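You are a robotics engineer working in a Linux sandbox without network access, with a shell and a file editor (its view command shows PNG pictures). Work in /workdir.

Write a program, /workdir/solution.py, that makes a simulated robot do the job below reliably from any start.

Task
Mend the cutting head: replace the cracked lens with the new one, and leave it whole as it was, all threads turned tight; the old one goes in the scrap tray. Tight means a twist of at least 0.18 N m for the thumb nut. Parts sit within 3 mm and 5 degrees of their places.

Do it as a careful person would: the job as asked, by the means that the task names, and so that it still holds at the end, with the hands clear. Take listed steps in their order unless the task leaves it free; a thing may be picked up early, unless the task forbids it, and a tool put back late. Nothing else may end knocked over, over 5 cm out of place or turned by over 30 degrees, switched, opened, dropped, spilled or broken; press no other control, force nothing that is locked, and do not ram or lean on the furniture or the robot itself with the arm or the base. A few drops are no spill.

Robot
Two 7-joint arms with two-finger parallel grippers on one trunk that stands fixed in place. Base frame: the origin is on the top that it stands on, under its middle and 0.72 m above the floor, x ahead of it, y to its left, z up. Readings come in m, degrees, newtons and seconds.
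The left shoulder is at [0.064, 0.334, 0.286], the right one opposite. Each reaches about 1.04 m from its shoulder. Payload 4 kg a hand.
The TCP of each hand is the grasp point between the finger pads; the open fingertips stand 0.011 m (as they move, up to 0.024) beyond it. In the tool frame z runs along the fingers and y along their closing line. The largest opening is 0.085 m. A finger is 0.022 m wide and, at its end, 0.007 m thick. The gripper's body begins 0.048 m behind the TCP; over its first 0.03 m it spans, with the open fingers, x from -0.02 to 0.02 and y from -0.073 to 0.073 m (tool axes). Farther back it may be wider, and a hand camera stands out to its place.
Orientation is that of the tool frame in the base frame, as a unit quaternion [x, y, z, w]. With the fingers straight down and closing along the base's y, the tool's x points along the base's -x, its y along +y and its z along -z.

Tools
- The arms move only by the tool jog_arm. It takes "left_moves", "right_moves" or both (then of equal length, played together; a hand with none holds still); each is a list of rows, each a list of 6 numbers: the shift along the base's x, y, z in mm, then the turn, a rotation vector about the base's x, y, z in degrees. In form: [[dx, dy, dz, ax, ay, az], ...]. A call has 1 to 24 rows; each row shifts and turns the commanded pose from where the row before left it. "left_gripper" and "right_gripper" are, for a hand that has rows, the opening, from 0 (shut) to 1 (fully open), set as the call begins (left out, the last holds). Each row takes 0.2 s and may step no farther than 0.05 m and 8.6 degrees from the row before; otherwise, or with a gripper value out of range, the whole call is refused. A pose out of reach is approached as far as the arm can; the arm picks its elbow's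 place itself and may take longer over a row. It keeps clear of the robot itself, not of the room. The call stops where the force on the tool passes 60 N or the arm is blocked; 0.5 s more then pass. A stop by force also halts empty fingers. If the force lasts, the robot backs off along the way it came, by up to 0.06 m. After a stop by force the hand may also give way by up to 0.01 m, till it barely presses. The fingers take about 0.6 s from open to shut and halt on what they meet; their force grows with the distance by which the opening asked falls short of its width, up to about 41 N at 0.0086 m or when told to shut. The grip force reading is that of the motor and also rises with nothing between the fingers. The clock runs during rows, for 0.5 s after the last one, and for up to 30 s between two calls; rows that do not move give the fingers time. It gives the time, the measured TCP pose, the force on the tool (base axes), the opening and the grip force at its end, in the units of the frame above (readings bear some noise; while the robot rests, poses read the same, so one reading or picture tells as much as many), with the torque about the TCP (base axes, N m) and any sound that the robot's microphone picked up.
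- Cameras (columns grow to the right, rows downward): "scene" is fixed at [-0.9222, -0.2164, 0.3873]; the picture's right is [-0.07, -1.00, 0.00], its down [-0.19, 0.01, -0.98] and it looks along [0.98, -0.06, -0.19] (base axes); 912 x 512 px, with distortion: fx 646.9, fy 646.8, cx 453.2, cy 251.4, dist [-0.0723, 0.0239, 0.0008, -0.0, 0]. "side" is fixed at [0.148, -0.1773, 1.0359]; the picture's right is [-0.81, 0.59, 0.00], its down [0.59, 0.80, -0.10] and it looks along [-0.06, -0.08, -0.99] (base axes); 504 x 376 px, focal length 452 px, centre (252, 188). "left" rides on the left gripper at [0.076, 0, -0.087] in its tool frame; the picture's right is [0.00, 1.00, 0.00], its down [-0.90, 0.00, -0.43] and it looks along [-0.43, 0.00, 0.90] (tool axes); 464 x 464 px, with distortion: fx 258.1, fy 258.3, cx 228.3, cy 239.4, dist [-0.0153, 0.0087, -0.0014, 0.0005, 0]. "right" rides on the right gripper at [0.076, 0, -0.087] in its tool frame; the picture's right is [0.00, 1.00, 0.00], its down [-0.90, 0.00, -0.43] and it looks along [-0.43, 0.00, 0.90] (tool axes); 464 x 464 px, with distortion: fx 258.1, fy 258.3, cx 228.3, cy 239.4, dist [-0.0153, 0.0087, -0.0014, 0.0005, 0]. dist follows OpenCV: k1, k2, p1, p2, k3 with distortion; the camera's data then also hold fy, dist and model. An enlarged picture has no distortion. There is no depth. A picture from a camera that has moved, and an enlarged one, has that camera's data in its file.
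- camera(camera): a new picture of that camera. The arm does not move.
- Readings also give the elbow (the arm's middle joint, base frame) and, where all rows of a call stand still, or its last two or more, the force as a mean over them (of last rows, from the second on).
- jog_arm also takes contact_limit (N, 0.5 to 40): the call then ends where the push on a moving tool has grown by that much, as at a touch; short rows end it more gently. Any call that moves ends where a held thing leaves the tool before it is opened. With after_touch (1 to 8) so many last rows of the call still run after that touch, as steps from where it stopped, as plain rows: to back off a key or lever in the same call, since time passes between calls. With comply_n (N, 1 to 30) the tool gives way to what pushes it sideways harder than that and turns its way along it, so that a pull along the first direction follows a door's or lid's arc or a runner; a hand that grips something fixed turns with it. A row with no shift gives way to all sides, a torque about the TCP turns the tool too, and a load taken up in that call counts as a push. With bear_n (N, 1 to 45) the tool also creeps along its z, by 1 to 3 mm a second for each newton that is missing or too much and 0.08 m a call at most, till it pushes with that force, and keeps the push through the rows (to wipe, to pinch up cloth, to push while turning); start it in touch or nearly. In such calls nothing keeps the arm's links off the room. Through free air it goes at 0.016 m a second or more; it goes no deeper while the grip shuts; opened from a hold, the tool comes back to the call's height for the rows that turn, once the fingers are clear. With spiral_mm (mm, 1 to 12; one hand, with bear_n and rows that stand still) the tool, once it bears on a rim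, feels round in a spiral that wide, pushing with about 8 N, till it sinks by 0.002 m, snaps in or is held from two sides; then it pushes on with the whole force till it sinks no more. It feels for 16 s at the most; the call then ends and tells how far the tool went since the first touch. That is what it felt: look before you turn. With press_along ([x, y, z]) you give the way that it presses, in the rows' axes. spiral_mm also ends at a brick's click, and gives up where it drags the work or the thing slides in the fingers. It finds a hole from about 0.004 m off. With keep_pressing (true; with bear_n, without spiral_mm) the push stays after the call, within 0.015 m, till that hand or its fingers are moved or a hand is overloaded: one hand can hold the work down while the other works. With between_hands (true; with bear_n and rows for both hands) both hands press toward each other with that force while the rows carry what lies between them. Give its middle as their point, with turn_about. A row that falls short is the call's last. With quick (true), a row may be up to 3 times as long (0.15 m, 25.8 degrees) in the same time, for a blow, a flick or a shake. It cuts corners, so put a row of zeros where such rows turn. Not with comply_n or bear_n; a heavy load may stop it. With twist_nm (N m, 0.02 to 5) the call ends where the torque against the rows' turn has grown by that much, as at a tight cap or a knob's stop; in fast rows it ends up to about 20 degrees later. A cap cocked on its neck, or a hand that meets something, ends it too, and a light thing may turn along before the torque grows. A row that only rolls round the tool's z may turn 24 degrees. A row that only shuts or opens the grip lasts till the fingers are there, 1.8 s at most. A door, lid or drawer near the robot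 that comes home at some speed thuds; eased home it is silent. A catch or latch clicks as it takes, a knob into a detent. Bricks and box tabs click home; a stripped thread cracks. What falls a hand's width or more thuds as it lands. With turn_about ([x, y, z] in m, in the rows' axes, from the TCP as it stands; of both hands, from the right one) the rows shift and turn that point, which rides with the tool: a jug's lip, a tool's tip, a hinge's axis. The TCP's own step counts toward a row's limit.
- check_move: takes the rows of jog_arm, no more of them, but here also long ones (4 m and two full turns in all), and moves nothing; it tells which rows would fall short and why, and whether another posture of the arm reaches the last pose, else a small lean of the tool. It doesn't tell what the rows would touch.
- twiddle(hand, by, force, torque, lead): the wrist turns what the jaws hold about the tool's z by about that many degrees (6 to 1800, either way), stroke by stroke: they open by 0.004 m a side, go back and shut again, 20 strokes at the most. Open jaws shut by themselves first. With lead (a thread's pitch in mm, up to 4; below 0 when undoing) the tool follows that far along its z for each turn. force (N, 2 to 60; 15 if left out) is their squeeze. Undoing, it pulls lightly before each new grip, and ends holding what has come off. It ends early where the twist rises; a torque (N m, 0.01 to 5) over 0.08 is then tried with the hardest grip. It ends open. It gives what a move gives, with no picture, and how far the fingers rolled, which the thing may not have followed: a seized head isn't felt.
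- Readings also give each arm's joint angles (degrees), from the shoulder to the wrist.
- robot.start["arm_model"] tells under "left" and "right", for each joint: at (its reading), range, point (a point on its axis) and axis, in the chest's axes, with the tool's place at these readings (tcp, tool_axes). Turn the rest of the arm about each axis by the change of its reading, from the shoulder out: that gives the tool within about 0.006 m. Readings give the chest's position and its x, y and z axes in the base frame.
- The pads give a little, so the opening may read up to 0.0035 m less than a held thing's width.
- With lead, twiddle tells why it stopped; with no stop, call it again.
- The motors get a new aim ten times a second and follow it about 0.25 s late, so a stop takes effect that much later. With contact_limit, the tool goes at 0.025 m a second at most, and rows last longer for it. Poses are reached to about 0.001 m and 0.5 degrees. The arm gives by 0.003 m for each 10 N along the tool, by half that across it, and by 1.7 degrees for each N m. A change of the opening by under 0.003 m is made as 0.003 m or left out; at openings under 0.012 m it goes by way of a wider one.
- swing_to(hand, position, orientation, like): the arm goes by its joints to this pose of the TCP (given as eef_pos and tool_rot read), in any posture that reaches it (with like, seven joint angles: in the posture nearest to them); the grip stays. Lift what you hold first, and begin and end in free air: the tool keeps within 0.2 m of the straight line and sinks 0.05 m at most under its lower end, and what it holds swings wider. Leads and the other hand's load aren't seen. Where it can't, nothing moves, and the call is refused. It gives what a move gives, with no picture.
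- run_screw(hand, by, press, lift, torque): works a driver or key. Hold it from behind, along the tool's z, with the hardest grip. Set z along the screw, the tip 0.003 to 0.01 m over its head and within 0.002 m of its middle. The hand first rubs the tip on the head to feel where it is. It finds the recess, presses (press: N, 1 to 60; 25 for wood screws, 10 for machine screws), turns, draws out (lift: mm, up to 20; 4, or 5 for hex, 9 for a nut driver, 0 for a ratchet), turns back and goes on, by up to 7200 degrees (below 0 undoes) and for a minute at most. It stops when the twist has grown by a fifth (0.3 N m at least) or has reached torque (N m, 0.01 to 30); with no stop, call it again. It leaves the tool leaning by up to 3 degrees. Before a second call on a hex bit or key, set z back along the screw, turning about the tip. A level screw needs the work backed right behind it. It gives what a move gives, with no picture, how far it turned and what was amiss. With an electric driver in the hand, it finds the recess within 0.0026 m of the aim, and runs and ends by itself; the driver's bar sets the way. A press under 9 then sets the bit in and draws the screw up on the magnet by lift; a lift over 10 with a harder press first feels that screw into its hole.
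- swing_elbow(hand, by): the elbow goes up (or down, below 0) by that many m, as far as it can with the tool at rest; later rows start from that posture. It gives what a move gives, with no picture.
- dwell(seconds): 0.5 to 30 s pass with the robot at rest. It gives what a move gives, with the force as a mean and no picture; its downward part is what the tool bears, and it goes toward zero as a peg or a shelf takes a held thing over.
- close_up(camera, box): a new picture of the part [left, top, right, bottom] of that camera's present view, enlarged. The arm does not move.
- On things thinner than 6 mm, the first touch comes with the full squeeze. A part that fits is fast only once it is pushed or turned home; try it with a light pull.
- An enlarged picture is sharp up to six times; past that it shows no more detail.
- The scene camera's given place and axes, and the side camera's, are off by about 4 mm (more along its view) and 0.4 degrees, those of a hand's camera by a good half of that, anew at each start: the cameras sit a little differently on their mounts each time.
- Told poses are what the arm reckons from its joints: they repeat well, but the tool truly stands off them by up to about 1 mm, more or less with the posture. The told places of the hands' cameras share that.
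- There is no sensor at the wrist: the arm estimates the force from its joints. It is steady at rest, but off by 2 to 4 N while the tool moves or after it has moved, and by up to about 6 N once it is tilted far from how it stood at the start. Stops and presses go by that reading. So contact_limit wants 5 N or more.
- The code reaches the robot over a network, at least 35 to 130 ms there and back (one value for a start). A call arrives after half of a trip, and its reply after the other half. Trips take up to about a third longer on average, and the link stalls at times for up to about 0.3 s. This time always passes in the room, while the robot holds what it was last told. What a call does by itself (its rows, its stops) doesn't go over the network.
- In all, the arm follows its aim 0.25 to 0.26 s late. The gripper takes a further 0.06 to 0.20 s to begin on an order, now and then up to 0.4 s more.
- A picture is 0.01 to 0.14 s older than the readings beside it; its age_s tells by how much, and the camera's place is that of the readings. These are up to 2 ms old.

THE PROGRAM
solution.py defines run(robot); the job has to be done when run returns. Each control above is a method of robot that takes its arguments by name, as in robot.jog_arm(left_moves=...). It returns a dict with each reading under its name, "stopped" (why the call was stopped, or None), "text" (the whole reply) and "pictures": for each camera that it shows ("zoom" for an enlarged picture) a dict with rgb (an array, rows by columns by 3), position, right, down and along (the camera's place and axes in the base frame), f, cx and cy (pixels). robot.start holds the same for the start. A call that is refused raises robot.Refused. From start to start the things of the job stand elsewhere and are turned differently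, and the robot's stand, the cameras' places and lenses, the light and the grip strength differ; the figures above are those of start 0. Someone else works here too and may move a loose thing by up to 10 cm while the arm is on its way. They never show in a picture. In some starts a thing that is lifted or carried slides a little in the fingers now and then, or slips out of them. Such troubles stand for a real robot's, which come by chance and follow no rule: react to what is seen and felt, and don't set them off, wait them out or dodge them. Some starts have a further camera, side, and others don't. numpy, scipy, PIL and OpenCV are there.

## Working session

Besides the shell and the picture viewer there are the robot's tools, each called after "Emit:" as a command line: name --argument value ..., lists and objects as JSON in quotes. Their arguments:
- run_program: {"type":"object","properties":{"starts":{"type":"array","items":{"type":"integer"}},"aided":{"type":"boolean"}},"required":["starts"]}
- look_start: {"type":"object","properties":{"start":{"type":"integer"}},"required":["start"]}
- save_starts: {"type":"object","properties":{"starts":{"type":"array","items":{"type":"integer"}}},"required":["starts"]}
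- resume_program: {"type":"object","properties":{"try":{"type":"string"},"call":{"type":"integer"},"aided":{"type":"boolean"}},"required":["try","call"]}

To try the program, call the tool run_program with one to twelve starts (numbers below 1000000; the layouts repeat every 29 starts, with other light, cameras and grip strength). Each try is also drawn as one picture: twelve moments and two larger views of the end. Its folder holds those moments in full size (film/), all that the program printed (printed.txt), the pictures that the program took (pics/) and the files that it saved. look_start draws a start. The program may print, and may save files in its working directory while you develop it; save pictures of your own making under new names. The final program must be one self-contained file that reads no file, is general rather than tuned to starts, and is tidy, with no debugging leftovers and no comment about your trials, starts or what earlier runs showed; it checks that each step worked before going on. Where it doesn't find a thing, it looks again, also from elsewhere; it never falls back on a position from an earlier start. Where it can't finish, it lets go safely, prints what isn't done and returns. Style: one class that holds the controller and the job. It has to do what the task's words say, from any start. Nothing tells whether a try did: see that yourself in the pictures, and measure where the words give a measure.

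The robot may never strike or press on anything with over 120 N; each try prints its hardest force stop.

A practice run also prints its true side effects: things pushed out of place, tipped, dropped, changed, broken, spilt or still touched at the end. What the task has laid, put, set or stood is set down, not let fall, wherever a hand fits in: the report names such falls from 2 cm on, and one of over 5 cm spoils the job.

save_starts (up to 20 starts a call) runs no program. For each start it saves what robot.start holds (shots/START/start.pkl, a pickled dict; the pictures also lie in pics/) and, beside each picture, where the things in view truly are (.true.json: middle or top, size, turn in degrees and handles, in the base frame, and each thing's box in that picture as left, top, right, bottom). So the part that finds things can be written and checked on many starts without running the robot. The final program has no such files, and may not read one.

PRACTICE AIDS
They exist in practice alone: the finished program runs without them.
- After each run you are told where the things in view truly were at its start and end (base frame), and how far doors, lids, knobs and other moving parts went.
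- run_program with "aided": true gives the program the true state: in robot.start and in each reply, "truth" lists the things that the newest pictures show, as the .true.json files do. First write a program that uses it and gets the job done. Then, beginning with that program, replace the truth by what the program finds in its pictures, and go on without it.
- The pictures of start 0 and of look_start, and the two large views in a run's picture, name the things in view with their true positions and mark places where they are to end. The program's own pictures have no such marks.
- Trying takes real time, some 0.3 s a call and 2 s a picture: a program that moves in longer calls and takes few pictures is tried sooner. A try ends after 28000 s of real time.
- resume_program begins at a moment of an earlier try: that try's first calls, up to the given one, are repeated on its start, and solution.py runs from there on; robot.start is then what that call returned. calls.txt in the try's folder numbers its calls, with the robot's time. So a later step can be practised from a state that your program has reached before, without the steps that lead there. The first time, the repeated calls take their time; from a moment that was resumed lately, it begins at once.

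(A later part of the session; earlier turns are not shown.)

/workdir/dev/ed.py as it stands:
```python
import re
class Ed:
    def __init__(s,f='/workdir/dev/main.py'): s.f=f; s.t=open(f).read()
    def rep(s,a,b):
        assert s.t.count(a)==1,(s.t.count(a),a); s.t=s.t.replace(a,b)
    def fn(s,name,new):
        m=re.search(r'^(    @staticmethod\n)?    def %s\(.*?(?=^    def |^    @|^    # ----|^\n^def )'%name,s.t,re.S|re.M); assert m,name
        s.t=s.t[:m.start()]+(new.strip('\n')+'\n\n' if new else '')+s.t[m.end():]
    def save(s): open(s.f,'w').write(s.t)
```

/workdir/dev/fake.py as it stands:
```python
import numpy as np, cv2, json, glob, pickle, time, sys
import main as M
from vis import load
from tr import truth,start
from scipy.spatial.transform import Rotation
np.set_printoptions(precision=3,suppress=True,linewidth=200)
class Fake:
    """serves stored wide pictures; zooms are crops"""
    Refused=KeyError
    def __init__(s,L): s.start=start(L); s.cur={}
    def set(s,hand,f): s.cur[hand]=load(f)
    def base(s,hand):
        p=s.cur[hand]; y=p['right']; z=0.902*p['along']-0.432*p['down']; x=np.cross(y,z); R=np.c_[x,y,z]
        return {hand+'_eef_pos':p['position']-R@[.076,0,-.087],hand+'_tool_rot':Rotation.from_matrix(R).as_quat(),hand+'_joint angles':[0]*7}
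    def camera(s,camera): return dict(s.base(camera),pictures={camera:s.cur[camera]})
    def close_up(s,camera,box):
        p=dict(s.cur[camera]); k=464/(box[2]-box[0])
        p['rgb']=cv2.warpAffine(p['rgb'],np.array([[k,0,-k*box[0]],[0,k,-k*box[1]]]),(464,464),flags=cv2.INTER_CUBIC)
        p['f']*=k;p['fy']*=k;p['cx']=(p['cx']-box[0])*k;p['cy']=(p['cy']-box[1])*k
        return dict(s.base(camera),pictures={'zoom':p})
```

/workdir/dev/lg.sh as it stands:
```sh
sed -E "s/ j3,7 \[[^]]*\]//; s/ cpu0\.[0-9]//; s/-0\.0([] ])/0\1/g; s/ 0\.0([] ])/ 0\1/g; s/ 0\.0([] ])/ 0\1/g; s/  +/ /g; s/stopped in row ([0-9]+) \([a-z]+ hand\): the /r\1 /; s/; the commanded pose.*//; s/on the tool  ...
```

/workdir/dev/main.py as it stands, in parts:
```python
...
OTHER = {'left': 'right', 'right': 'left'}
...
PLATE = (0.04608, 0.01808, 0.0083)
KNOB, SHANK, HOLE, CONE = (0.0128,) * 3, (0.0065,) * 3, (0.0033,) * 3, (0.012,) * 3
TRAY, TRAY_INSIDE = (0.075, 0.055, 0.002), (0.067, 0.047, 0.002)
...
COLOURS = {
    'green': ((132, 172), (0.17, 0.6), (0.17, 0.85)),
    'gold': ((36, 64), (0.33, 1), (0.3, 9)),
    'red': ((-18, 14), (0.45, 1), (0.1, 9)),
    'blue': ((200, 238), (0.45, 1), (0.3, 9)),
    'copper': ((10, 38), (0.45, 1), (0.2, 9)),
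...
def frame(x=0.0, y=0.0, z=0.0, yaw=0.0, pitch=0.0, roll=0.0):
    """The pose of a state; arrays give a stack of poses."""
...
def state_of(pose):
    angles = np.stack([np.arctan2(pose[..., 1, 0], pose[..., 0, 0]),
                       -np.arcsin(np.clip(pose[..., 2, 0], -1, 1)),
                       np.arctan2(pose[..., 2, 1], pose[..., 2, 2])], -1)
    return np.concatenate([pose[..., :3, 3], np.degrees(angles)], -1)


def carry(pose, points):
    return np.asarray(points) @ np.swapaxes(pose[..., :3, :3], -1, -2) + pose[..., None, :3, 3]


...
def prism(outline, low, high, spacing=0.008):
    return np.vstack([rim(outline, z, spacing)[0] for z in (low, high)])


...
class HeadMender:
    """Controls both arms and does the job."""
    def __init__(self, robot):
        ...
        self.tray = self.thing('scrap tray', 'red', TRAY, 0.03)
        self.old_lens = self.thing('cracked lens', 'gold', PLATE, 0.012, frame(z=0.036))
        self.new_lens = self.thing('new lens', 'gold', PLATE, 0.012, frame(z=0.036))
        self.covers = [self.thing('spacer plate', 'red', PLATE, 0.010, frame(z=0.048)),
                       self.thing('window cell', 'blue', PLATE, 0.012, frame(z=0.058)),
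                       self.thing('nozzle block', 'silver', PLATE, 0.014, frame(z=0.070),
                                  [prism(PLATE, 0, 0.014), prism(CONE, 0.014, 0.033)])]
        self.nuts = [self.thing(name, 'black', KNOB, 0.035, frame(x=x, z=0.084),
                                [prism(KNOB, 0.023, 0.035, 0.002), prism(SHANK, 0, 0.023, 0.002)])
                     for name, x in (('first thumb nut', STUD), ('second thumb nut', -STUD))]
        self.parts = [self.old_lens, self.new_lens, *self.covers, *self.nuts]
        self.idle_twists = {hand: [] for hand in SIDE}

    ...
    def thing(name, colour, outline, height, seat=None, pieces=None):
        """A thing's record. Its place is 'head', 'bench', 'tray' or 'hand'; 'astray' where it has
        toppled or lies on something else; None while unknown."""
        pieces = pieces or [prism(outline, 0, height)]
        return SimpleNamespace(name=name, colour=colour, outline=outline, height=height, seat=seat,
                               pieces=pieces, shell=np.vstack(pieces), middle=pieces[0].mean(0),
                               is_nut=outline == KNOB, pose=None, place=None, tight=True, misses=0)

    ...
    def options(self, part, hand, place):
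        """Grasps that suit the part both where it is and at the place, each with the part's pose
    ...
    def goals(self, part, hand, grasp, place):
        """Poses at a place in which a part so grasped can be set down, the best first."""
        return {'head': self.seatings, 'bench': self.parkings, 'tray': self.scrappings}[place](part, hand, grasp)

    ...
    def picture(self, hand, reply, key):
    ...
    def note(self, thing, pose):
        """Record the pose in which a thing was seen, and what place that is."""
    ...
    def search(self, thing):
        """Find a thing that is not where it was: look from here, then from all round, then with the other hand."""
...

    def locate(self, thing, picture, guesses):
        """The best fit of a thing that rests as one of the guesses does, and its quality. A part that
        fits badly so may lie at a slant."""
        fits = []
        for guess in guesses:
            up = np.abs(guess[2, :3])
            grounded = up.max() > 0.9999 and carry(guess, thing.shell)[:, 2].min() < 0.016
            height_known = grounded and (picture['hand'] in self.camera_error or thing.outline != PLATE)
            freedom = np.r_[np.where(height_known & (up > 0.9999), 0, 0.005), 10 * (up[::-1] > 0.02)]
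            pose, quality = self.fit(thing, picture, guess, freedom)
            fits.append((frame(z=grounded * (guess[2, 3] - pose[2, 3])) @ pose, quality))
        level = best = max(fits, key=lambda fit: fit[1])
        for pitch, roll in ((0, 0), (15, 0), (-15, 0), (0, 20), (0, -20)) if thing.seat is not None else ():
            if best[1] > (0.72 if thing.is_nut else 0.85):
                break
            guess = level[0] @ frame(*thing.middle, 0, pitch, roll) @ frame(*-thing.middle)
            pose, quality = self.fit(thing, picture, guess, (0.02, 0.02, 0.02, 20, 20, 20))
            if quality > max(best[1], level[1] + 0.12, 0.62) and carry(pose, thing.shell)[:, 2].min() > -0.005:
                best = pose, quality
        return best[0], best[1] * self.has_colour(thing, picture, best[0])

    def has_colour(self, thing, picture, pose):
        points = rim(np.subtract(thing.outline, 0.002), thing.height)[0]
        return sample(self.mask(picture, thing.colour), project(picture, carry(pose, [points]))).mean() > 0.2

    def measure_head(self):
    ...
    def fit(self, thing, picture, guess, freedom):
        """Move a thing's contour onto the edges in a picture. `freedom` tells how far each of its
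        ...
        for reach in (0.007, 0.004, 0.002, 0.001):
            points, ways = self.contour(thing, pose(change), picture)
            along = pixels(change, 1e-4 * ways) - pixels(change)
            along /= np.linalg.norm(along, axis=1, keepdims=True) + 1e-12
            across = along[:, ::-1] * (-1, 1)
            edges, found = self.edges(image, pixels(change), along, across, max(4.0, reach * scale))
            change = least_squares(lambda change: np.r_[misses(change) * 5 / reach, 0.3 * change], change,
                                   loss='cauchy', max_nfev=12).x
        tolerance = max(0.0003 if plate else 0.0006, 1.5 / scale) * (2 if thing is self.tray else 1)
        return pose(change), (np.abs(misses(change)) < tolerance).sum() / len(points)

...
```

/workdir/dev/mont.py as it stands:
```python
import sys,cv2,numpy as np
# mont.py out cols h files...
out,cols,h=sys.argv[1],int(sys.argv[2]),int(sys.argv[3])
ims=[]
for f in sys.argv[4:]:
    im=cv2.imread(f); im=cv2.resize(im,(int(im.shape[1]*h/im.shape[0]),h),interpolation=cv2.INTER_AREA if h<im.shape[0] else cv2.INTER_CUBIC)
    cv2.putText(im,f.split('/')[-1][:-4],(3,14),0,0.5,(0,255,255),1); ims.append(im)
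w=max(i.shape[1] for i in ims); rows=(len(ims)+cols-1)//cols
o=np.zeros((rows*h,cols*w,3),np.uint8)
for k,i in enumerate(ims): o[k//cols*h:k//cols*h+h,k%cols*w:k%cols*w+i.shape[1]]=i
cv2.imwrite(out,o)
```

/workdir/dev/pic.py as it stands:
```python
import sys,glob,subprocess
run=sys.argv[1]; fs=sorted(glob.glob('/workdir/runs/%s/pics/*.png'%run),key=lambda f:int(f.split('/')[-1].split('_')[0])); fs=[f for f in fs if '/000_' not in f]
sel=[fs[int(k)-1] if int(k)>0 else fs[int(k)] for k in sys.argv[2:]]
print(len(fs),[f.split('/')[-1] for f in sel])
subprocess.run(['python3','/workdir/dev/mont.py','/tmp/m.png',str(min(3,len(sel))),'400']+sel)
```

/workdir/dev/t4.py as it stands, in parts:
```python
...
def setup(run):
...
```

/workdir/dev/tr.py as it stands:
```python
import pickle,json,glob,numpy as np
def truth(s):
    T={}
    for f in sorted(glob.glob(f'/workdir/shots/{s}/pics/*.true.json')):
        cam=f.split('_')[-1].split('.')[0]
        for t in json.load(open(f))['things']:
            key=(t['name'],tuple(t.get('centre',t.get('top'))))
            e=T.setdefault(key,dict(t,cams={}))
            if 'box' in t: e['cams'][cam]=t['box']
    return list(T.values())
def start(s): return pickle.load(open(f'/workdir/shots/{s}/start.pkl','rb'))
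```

```bash
cd /workdir; sh dev/lg.sh runs/013_start27/log.txt | grep -A60 "left the tool" | grep "> " | head -5 | cut -c1-160; sh dev/lg.sh runs/013_start27/log.txt | grep -A14 "pick second" | cut -c1-160; sh dev/lg.sh runs/013_start9/log.txt | grep "> fit.*nut" | head -12 | cut -c1-100; python3 dev/pic.py 013_start27 19 20 21 22 23 24; cp /tmp/m.png /tmp/m1.png; python3 dev/pic.py 013_start9 17 18 19 22 23 24
```

```text
 > put first thumb nut bench now None
 > fit p19 first thumb nut [216.7 -178.3 0 -2.8 0 0] q0.81 d[0.5 0.8 0 -2.8 0 0] TRUE [216 -181] z0 yaw-92 tilt0
 > search first thumb nut
 > approach second thumb nut -> bench via bench grasp [0.0 0 45.0 0 0 0]
 > pick second thumb nut True
#243 339s l follow<travel [287.3 -237.6 98.8 -75.2 0 0] F [-0.3 -0.7 0] T0.09 w15.2 
#244 340s l grip<release [287.3 -237.4 99.0 -75.3 0 0] F [-0.3 -1.1 -0.2] T0.00 w44.4 
 > put second thumb nut bench now None
 > fit p21 second thumb nut [260.6 -167.5 0 19.7 0 0] q0.20 d[0.3 -1.5 0 19.7 0 0] TRUE [245 -150] z-2 yaw59 tilt90
 > fit p22 second thumb nut [255.1 -156.2 0 0 0 0] q0.26 d[0.8 -2.2 0 0 0 0] TRUE [245 -150] z-2 yaw59 tilt90
 > fit p23 second thumb nut [231.3 -203.3 0 14.0 0 0] q0.33 d[-2.0 1.7 0 14.0 0 0] TRUE [216 -181] z0 yaw-92 tilt0
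#250 343s l follow<travel [248.3 -237.9 200.5 6.5 -0.1 -0.2] F [0.4 1.0 -0.2] T0.03 w44.4 
 > fit p25 second thumb nut [253.7 -158.1 0 -14.1 0 0] q0.18 d[0.5 -0.6 0 -14.1 0 0] TRUE [245 -150] z-3 yaw59 tilt90
 > fit p26 second thumb nut [244.6 -145.6 0 -11.7 0 0] q0.08 d[-2.6 -0.2 0 -11.7 0 0] TRUE [245 -150] z-3 yaw59 tilt90
#255 346s l follow<travel [247.5 -197.8 200.1 -68.7 -0.1 0.3] F [0.2 -0.2 0.6] T0.14 w44.4 
 > fit p28 second thumb nut [253.4 -156.1 0 21.5 0 0] q0.37 d[0.1 2.0 0 21.5 0 0] TRUE [245 -150] z-3 yaw59 tilt90
 > fit p29 second thumb nut [246.4 -143.6 0 0.1 0 0] q0.19 d[-0.9 2.5 0 0.1 0 0] TRUE [245 -150] z-3 yaw59 tilt90
#260 350s l follow<travel [326.9 -198.1 199.8 -143.9 0.1 -0.2] F [0.2 0.8 -0.7] T-0.09 w44.4 
 > fit p31 second thumb nut [257.2 -159.9 0 -4.2 0 0] q0.20 d[3.2 -1.4 0 -4.2 0 0] TRUE [245 -150] z-3 yaw59 tilt90
 > fit p18 first thumb nut [342.4 71.6 0 13.4 0 0] q0.20 d[-1.2 0.4 0 13.4 0 0] TRUE [351 62] z-3 ya
 > fit p19 first thumb nut [164.9 -30.7 0 0.4 0 0] q0.17 d[1.3 0 0 0.4 0 0] TRUE [220 36] z84 yaw90 
 > fit p20 first thumb nut [48.1 -179.3 0 -0.1 0 0] q0.08 d[-7.4 -1.6 0 -0.1 0 0] TRUE [220 36] z84 
 > fit p22 first thumb nut [343.7 66.3 0 -2.6 0 0] q0.23 d[0.6 -0.4 0 -2.6 0 0] TRUE [351 62] z-3 ya
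 > fit p23 first thumb nut [185.0 3.6 0 0.5 0 0] q0.15 d[0.9 0 0 0.5 0 0] TRUE [220 36] z84 yaw90 ti
 > fit p24 first thumb nut [131.8 -204.3 0 -0.1 0 0] q0.15 d[-4.3 -0.9 0 -0.1 0 0] TRUE [220 36] z84
 > fit p26 first thumb nut [340.7 65.2 0 -7.3 0 0] q0.32 d[0.9 -3.1 0 -7.3 0 0] TRUE [351 62] z-3 ya
 > fit p27 first thumb nut [194.4 6.2 0 0 0 0] q0.15 d[1.6 1.0 0 0 0 0] TRUE [220 36] z84 yaw90 tilt
 > fit p28 first thumb nut [-79.5 316.6 0 4.6 0 0] q0.24 d[-2.3 2.4 0 4.6 0 0] TRUE [220 36] z84 yaw
 > fit p30 first thumb nut [338.8 66.5 0 -1.4 0 0] q0.34 d[-0.9 0.2 0 -1.4 0 0] TRUE [351 62] z-3 ya
 > fit p31 first thumb nut [352.7 61.8 0 13.4 0 0] q0.05 d[1.0 1.6 0 13.4 0 0] TRUE [351 62] z-3 yaw
 > fit p33 first thumb nut [343.2 65.8 0 5.6 0 0] q0.30 d[-0.1 -1.4 0 5.6 0 0] TRUE [351 62] z-3 yaw
58 ['188_zoom.png', '282_left.png', '283_zoom.png', '284_zoom.png', '285_zoom.png', '288_left.png']
62 ['143_left.png', '144_zoom.png', '145_zoom.png', '151_zoom.png', '152_zoom.png', '153_zoom.png']
```

View /tmp/m1.png

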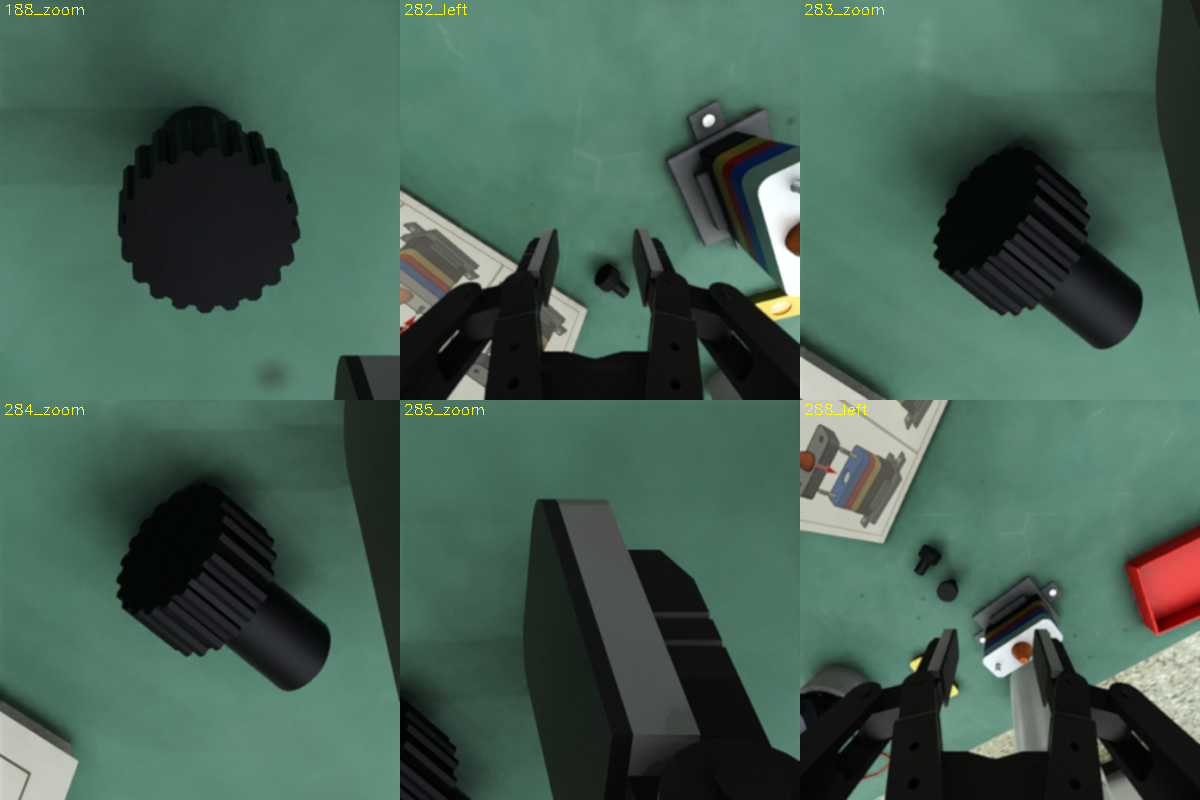

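View /tmp/m.png

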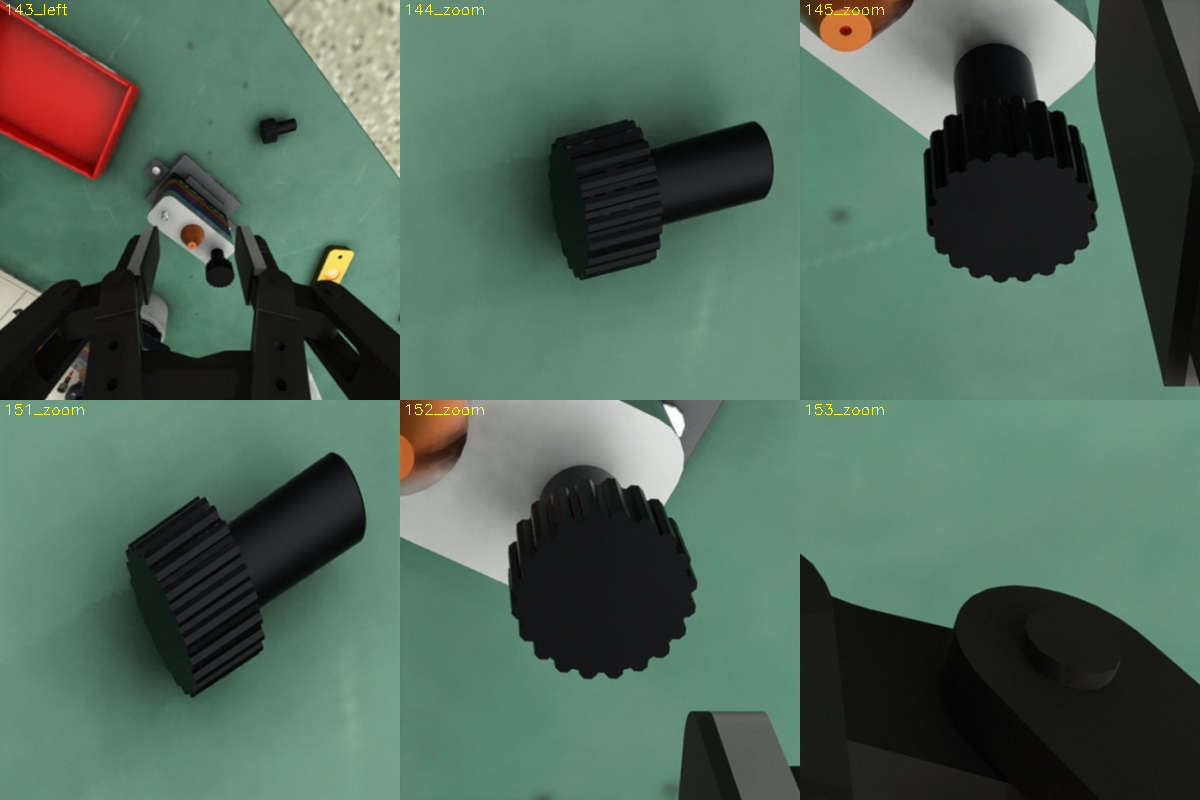

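```bash
cd /workdir/dev; cat > t5.py <<'E'
from fake import *
import re
def data():
  D=[]
  for d in sorted(glob.glob('../runs/013_*')):
    log=open(d+'/log.txt').read()
    fs=sorted([f for f in glob.glob(d+'/pics/*.png') if '/000_' not in f],key=lambda f:int(f.split('/')[-1].split('_')[0]))
    cam=np.array(re.search(r'cam \[(.*?)\]',log).group(1).split(),float)/1e3
    hand=re.search(r'pic \d+ (\w+) zoom<measure_head',log).group(1)
    first=[f for f in fs if hand in f][0]
    for g in re.finditer(r'fit p(\d+) \w+ thumb nut \[(.*?)\] q([\d.]+) .*?TRUE \[(.*?)\] z(-?\d+) yaw(-?\d+) tilt(\d+)',log):
        st=np.array(g.group(2).split(),float)/[1e3,1e3,1e3,1,1,1]; t=np.array(g.group(4).split(),float)/1e3
        if float(g.group(3))>0.6: kind='bench' if st[2]<.01 else 'head' if .07<st[2]<.1 else 'held'
        elif g.group(7)=='90' and np.linalg.norm(st[:2]-t)<0.03: kind='lying'; st=np.r_[t,float(g.group(6))]
        else: continue
        D.append((kind,fs[int(g.group(1))-1],first,hand,cam,st))
  return D
r=Fake(0); m=M.HeadMender(r)
def pic(f,first,hand,cam):
    m.balance={}; m.camera_error={hand:cam}; m.hand=hand
    r.set(hand,first); m.picture(hand,r.camera(hand),hand); r.set(hand,f); return m.picture(hand,r.camera(hand),hand)
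D=[(k,pic(f,first,h,c),st,f) for k,f,first,h,c,st in data()]
def ev(kr,kf,sr,top=.035,verbose=False):
    n=m.thing('n','black',M.KNOB,0.035,M.frame(),[M.prism((kr,)*3,kf,top,.002),M.prism((sr,)*3,0,kf,.002)]); R={}
    for k,p,st,f in D:
        m.held=None
        if k=='lying':
            gs=[M.frame(st[0],st[1],.0128,st[2]+y,90)@M.frame(z=-.0175) for y in(90,-90)]; fr=(0,.005,.005,0,0,10)
        else: gs=[M.frame(*st)]; fr=(.005,.005,0,0,0,0)
        if k=='held': m.held=n; m.grasp=M.frame(z=.045)
        pose,q=max((m.fit(n,p,g,fr) for g in gs),key=lambda a:a[1])
        p2,q2=m.fit(n,p,pose,(.02,.02,.02,0,20,20))
        R.setdefault(k,[]).append((q,q2,1e3*(M.carry(p2,[n.middle])-M.carry(pose,[n.middle]))[0,2],np.degrees(np.arccos(min(1,p2[:3,2]@pose[:3,2])))))
        if verbose and q<.7: print(f,k,np.round(R[k][-1],2))
    print(kr,kf,sr,top,' | '.join('%s q%.2f min%.2f q2 %.2f dz%.1f+-%.1f t%.0f'%(k,np.mean(v,0)[0],np.min(v,0)[0],np.mean(v,0)[1],np.median(v,0)[2],np.std(v,0)[2],np.mean(v,0)[3]) for k,v in R.items()))
if __name__=='__main__':
    print(len(D)); ev(.0128,.023,.0065)
    om=M.HeadMender.mask
    def mask(s,p,c):
        if c!='black': return om(s,p,c)
        return np.maximum(om(s,p,c),(p['hsv'][...,2]<TH).astype(np.float32))
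    M.HeadMender.mask=mask
    for TH in(.2,.24): ev(.0128,.023,.0065)
    TH=.2
    for a in((.0128,.022,.0065),(.0128,.021,.0065),(.0126,.022,.0065),(.0128,.022,.0062),(.0128,.022,.0065,.034)): ev(*a)
E
python3 t5.py
```

```text
111
0.0128 0.023 0.0065 0.035 held q0.87 min0.53 q2 0.86 dz0.1+-1.2 t1 | bench q0.88 min0.71 q2 0.84 dz-0.2+-0.7 t1 | head q0.89 min0.81 q2 0.88 dz-0.2+-0.4 t2 | lying q0.81 min0.54 q2 0.89 dz0.4+-2.5 t3
0.0128 0.023 0.0065 0.035 held q0.89 min0.56 q2 0.87 dz0.8+-1.5 t1 | bench q0.87 min0.69 q2 0.82 dz-0.0+-0.9 t2 | head q0.91 min0.81 q2 0.88 dz-0.0+-0.4 t2 | lying q0.71 min0.50 q2 0.81 dz2.0+-4.3 t4
0.0128 0.023 0.0065 0.035 held q0.90 min0.56 q2 0.86 dz1.3+-1.5 t1 | bench q0.82 min0.71 q2 0.80 dz0.2+-1.0 t5 | head q0.90 min0.81 q2 0.87 dz0.2+-0.7 t2 | lying q0.59 min0.46 q2 0.71 dz5.8+-7.9 t7
0.0128 0.022 0.0065 0.035 held q0.83 min0.65 q2 0.84 dz-0.2+-1.1 t1 | bench q0.79 min0.64 q2 0.80 dz-0.2+-0.8 t2 | head q0.82 min0.75 q2 0.85 dz-0.7+-0.7 t2 | lying q0.80 min0.61 q2 0.82 dz0.4+-2.7 t1
0.0128 0.021 0.0065 0.035 held q0.78 min0.65 q2 0.82 dz-1.5+-1.1 t3 | bench q0.76 min0.65 q2 0.80 dz-1.2+-0.7 t3 | head q0.77 min0.69 q2 0.83 dz-1.5+-0.6 t3 | lying q0.67 min0.42 q2 0.76 dz2.9+-2.2 t4
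0.0126 0.022 0.0065 0.035 held q0.89 min0.56 q2 0.84 dz1.0+-1.2 t1 | bench q0.86 min0.78 q2 0.80 dz2.2+-0.8 t2 | head q0.88 min0.80 q2 0.85 dz1.1+-0.6 t2 | lying q0.79 min0.56 q2 0.81 dz1.9+-3.7 t1
0.0128 0.022 0.0062 0.035 held q0.81 min0.56 q2 0.82 dz0.1+-1.3 t2 | bench q0.74 min0.60 q2 0.79 dz-0.2+-0.8 t3 | head q0.76 min0.63 q2 0.86 dz-0.7+-0.7 t3 | lying q0.70 min0.50 q2 0.72 dz0.8+-2.9 t1
0.0128 0.022 0.0065 0.034 held q0.77 min0.56 q2 0.87 dz2.0+-1.4 t1 | bench q0.84 min0.76 q2 0.81 dz1.3+-0.9 t3 | head q0.85 min0.76 q2 0.88 dz0.9+-0.7 t3 | lying q0.68 min0.50 q2 0.87 dz6.1+-2.0 t2
```

```bash
cd /workdir/dev; cat > t6.py <<'E'
from t5 import *
om=M.HeadMender.mask
def mk(fn):
    def mask(s,p,c):
        if c!='black': return om(s,p,c)
        V=p['hsv'][...,2]; C=V*p['hsv'][...,1]; return fn(V,C).astype(np.float32)
    M.HeadMender.mask=mask
for name,fn in dict(a=lambda V,C:np.clip(4*C+2*np.maximum(V-.25,0),0,.5),b=lambda V,C:np.clip(V,.15,.4),c=lambda V,C:np.clip(V+2*C,.2,.6),d=lambda V,C:np.clip(V+2*C,.25,.5),e=lambda V,C:np.clip(V+3*C,.25,.8),f=lambda V,C:np.clip(V+2*C,.1,.8)).items():
    mk(fn); print(name,end=' '); ev(.0128,.023,.0065)
E
python3 t6.py
```

```text
a 0.0128 0.023 0.0065 0.035 held q0.88 min0.56 q2 0.86 dz1.0+-1.4 t1 | bench q0.79 min0.60 q2 0.77 dz-0.1+-1.0 t1 | head q0.90 min0.79 q2 0.89 dz-0.0+-0.4 t2 | lying q0.70 min0.46 q2 0.79 dz1.5+-3.9 t5
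b 0.0128 0.023 0.0065 0.035 held q0.85 min0.56 q2 0.83 dz1.5+-1.6 t1 | bench q0.66 min0.44 q2 0.64 dz1.0+-0.8 t2 | head q0.80 min0.62 q2 0.76 dz0.3+-0.4 t1 | lying q0.47 min0.35 q2 0.52 dz3.6+-7.6 t5
c 0.0128 0.023 0.0065 0.035 held q0.89 min0.56 q2 0.84 dz1.3+-1.6 t1 | bench q0.84 min0.67 q2 0.77 dz0.6+-0.7 t1 | head q0.88 min0.79 q2 0.83 dz0.5+-0.4 t1 | lying q0.64 min0.50 q2 0.71 dz2.8+-2.9 t4
d 0.0128 0.023 0.0065 0.035 held q0.87 min0.53 q2 0.84 dz1.1+-1.6 t1 | bench q0.78 min0.63 q2 0.73 dz0.4+-0.8 t1 | head q0.83 min0.75 q2 0.77 dz0.4+-0.3 t3 | lying q0.60 min0.47 q2 0.67 dz2.6+-4.3 t5
e 0.0128 0.023 0.0065 0.035 held q0.88 min0.53 q2 0.85 dz1.5+-1.6 t1 | bench q0.86 min0.69 q2 0.78 dz1.0+-0.6 t1 | head q0.86 min0.73 q2 0.79 dz0.8+-0.4 t1 | lying q0.67 min0.47 q2 0.71 dz3.7+-2.8 t3
f 0.0128 0.023 0.0065 0.035 held q0.87 min0.53 q2 0.85 dz1.6+-1.6 t1 | bench q0.90 min0.73 q2 0.82 dz0.9+-0.7 t1 | head q0.91 min0.85 q2 0.86 dz0.6+-0.4 t1 | lying q0.74 min0.53 q2 0.82 dz1.6+-1.5 t4
```

```bash
cd /workdir/dev; cat > t6.py <<'E'
from t5 import *
for v in (.17,.15,.13,.11):
  for hs in (((132,172),(.17,.6)),((125,175),(.17,.7))):
    M.COLOURS['green']=(*hs,(v,.85)); print(v,end=' '); ev(.0128,.0225,.0065)
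E
python3 t6.py
```

```text
0.17 0.0128 0.0225 0.0065 0.035 held q0.84 min0.58 q2 0.86 dz-0.3+-1.4 t1 | bench q0.84 min0.68 q2 0.83 dz-0.2+-0.8 t1 | head q0.84 min0.75 q2 0.86 dz-0.4+-0.5 t2 | lying q0.89 min0.65 q2 0.89 dz-1.3+-2.5 t2
0.17 0.0128 0.0225 0.0065 0.035 held q0.84 min0.58 q2 0.86 dz-0.3+-1.4 t1 | bench q0.84 min0.68 q2 0.83 dz-0.2+-0.8 t1 | head q0.84 min0.75 q2 0.86 dz-0.5+-0.5 t2 | lying q0.89 min0.65 q2 0.89 dz-1.3+-2.5 t2
0.15 0.0128 0.0225 0.0065 0.035 held q0.81 min0.61 q2 0.85 dz-0.7+-1.5 t1 | bench q0.82 min0.68 q2 0.83 dz-0.4+-0.9 t1 | head q0.84 min0.75 q2 0.86 dz-0.7+-0.6 t2 | lying q0.91 min0.66 q2 0.92 dz-2.4+-2.4 t1
0.15 0.0128 0.0225 0.0065 0.035 held q0.81 min0.61 q2 0.85 dz-0.8+-1.4 t1 | bench q0.82 min0.68 q2 0.83 dz-0.4+-0.9 t1 | head q0.84 min0.75 q2 0.85 dz-0.7+-0.6 t2 | lying q0.91 min0.66 q2 0.92 dz-2.4+-2.4 t1
0.13 0.0128 0.0225 0.0065 0.035 held q0.77 min0.59 q2 0.83 dz-1.0+-1.6 t2 | bench q0.80 min0.60 q2 0.82 dz-0.7+-1.0 t1 | head q0.82 min0.75 q2 0.86 dz-0.8+-0.6 t2 | lying q0.91 min0.65 q2 0.92 dz-3.2+-3.2 t1
0.13 0.0128 0.0225 0.0065 0.035 held q0.77 min0.59 q2 0.82 dz-1.2+-1.7 t2 | bench q0.80 min0.60 q2 0.82 dz-0.7+-1.0 t1 | head q0.82 min0.75 q2 0.85 dz-0.8+-0.6 t2 | lying q0.91 min0.65 q2 0.91 dz-3.0+-2.6 t2
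0.11 0.0128 0.0225 0.0065 0.035 held q0.72 min0.54 q2 0.77 dz-1.1+-1.6 t2 | bench q0.76 min0.60 q2 0.81 dz-1.8+-1.2 t1 | head q0.81 min0.69 q2 0.85 dz-0.9+-0.6 t2 | lying q0.86 min0.57 q2 0.88 dz-3.7+-3.3 t3
0.11 0.0128 0.0225 0.0065 0.035 held q0.72 min0.54 q2 0.76 dz-1.4+-1.6 t2 | bench q0.75 min0.60 q2 0.81 dz-1.8+-1.2 t1 | head q0.81 min0.69 q2 0.84 dz-1.3+-0.6 t2 | lying q0.86 min0.57 q2 0.88 dz-3.9+-3.3 t3
```

```bash
cd /workdir/dev; cat > e_.py <<'E'
from ed import Ed
e=Ed()
e.rep("(0.0128,) * 3","(0.0127,) * 3")
e.rep("prism(KNOB, 0.023, 0.035, 0.002), prism(SHANK, 0, 0.023, 0.002)","prism(KNOB, 0.0226, 0.035, 0.002), prism(SHANK, 0, 0.0226, 0.002)")
e.rep("(0.17, 0.6), (0.17, 0.85)","(0.17, 0.6), (0.16, 0.85)")
e.rep("max(0.0003 if plate else 0.0006, 1.5 / scale)","max(0.0003 if plate else 0.0007, 1.5 / scale)")
e.fn('locate','''
    def locate(self, thing, picture, guesses):
        """The best fit of a thing that rests as one of the guesses does, and its quality. A part that
        fits badly so may lie at a slant."""
        fits = []
        for guess in guesses:
            up = np.abs(guess[2, :3])
            grounded = up.max() > 0.9999 and carry(guess, thing.shell)[:, 2].min() < 0.016
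            height_known = grounded and (picture['hand'] in self.camera_error or thing.outline != PLATE)
            freedom = np.r_[np.where(height_known & (up > 0.9999), 0, 0.005), 10 * (up[::-1] > 0.02)]
            pose, quality = self.fit(thing, picture, guess, freedom)
            fits.append((frame(z=grounded * (guess[2, 3] - pose[2, 3])) @ pose, quality, grounded))
        level, level_quality, grounded = max(fits, key=lambda fit: fit[1])
        best, best_quality = level, level_quality
        for pitch, roll in ((0, 0), (15, 0), (-15, 0), (0, 20), (0, -20)) if thing.seat is not None and self.hand else ():
            if best_quality > (0.72 if thing.is_nut else 0.85):
                break
            guess = level @ frame(*thing.middle, 0, pitch, roll) @ frame(*-thing.middle)
            pose, quality = self.fit(thing, picture, guess, (0.02, 0.02, 0.02, 20, 20, 20))
            heights = carry(pose, thing.shell)[:, 2]
            raised = (heights - carry(level, thing.shell)[:, 2]).max() > 0.004 or not grounded
            if quality > max(best_quality, level_quality + 0.12, 0.62) and raised and heights.min() > -0.006:
                best, best_quality = frame(z=max(-heights.min(), 0)) @ pose, quality
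        return best, best_quality * self.has_colour(thing, picture, best)
''')
e.save()
E
python3 e_.py; cat > t7.py <<'E'
from t4 import *
from multiprocessing import Pool
S=lambda p:(M.state_of(p)*[1e3,1e3,1e3,1,1,1]).round().astype(int).tolist()
def step(m,part,place):
    for stop in dict.fromkeys((place,'bench')):
        for hand in (m.hand,M.OTHER[m.hand]):
            o=next(m.options(part,hand,stop),None)
            if o:
                g=m.goals(part,hand,o[0],stop)[0]; m.note(part,g); m.hand=hand
                return '%s %s g%s -> %s %s'%(part.name[:6],hand[0],S(o[0])[::4],part.place,S(g@o[0])[:2]+S(g@o[0])[3:5])
    return part.name+' FAIL'
def job(run):
    r,m,fs=setup(run); t0=time.time(); out=[run]
    for p in (*m.nuts,*m.covers[::-1]): out.append(step(m,p,'bench'))
    out.append(step(m,m.old_lens,'tray')); out.append(step(m,m.new_lens,'head'))
    return ' | '.join(out).replace(', ',',').replace(' -> bench','')+' %.0fs'%(time.time()-t0)
if __name__=='__main__':
  with Pool(6) as P:
    for o in P.map(job,[d.split('/')[-1] for d in sorted(glob.glob('../runs/013_*'))]): print(o)
E
nproc; python3 t7.py
```

```text
2
013_start0 | first  l g[0,0] [238,-200,-75,0] | second l g[0,0] [300,-275,-75,0] | nozzle l g[0,0] [150,-125,-75,0] | window l g[0,0] [388,-288,-45,0] | spacer l g[0,0] [88,-137,-75,0] | cracke l g[-2,-6] -> tray [303,-409,-81,-12] | new le l g[0,0] -> head [177,-276,-45,0] 4s
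013_start10 | first  l g[0,0] [238,-200,-75,0] | second l g[0,0] [300,-275,-75,0] | nozzle l g[0,0] [150,-100,-45,0] | window l g[0,0] [62,-150,-135,0] | spacer l g[0,0] [-25,-150,-105,0] | cracke l g[-2,-6] -> tray [398,-371,-58,-12] | new le l g[-30,0] -> head [156,-255,-45,0] 4s
013_start11 | first  l g[0,0] [250,-200,-75,0] | second l g[0,0] [188,-150,-75,0] | nozzle l g[0,0] [313,-213,-75,0] | window l g[0,0] [150,-50,-45,0] | spacer l g[0,0] [-37,-175,-75,0] | cracke l g[0,0] -> tray [358,-354,-74,-6] | new le l g[0,0] -> head [177,-276,-45,0] 4s
013_start12 | first  l g[0,0] [250,-200,-75,0] | second l g[0,0] [188,-150,-75,0] | nozzle l g[0,0] [313,-300,-75,0] | window l g[0,0] [113,-137,-75,0] | spacer l g[0,0] [175,-50,-75,0] | cracke l g[-5,-18] -> tray [264,-481,-69,-24] | new le l g[0,0] -> head [176,-276,-45,0] 3s
013_start13 | first thumb nut FAIL | second thumb nut FAIL | nozzle block FAIL | window cell FAIL | spacer plate FAIL | cracked lens FAIL | new le l g[0,0] [212,-162,-45,0] 13s
013_start17 | first  l g[0,0] [300,-312,-75,0] | second l g[0,0] [88,-150,-75,0] | nozzle l g[0,0] [150,37,-105,0] | window l g[0,0] [13,-150,-105,0] | spacer l g[0,0] [400,37,-45,0] | cracke l g[-5,-18] -> tray [264,-474,-57,-24] | new le l g[0,0] -> head [177,-276,-45,0] 5s
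013_start2 | first thumb nut FAIL | second thumb nut FAIL | nozzle block FAIL | window cell FAIL | spacer plate FAIL | cracked lens FAIL | new le l g[0,0] [250,-200,-45,0] 2s
013_start22 | first  l g[0,0] [250,-200,-75,0] | second l g[0,0] [188,-150,-75,0] | nozzle l g[0,0] [313,-262,-75,0] | window l g[0,0] [275,-113,-45,0] | spacer l g[0,0] [150,-50,-75,0] | cracke l g[-2,-6] -> tray [285,-418,-60,-12] | new le l g[0,0] -> head [176,-273,-45,0] 3s
013_start23 | first  l g[0,0] [250,-200,-75,0] | second l g[0,0] [188,-150,-75,0] | nozzle l g[0,0] [313,-312,-75,0] | window l g[0,0] [113,-125,-75,0] | spacer l g[0,0] [188,-37,-75,0] | cracke l g[-3,-12] -> tray [244,-448,-51,-18] | new le l g[0,0] -> head [176,-276,-45,0] 4s
013_start27 | first  l g[0,0] [250,-200,-75,0] | second l g[0,0] [188,-150,-75,0] | nozzle l g[0,0] [313,-275,-75,0] | window l g[0,0] [150,-50,-75,0] | spacer l g[0,0] [400,-275,-75,0] | cracke l g[-5,-18] -> tray [267,-486,-86,-24] | new le l g[0,0] -> head [176,-272,-45,0] 2s
013_start5 | first  r g[0,0] [125,150,90,0] | second r g[0,0] [212,88,60,0] | nozzle r g[0,0] [275,25,60,0] | window r g[0,0] [313,275,90,0] | spacer r g[0,0] [150,37,120,0] | cracke r g[-2,-6] -> tray [264,421,76,-12] | new le r g[0,0] -> head [221,221,90,0] 2s
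013_start9 | first  l g[0,0] [288,-37,-60,0] | second l g[0,0] [163,-37,-60,0] | nozzle l g[0,0] [325,62,-90,0] | window l g[0,0] [113,-113,-60,0] | spacer l g[0,0] [225,-75,-60,0] | cracke l g[-2,-6] -> tray [222,250,131,-12] | new le l g[0,0] -> head [221,69,-90,0] 1s
```

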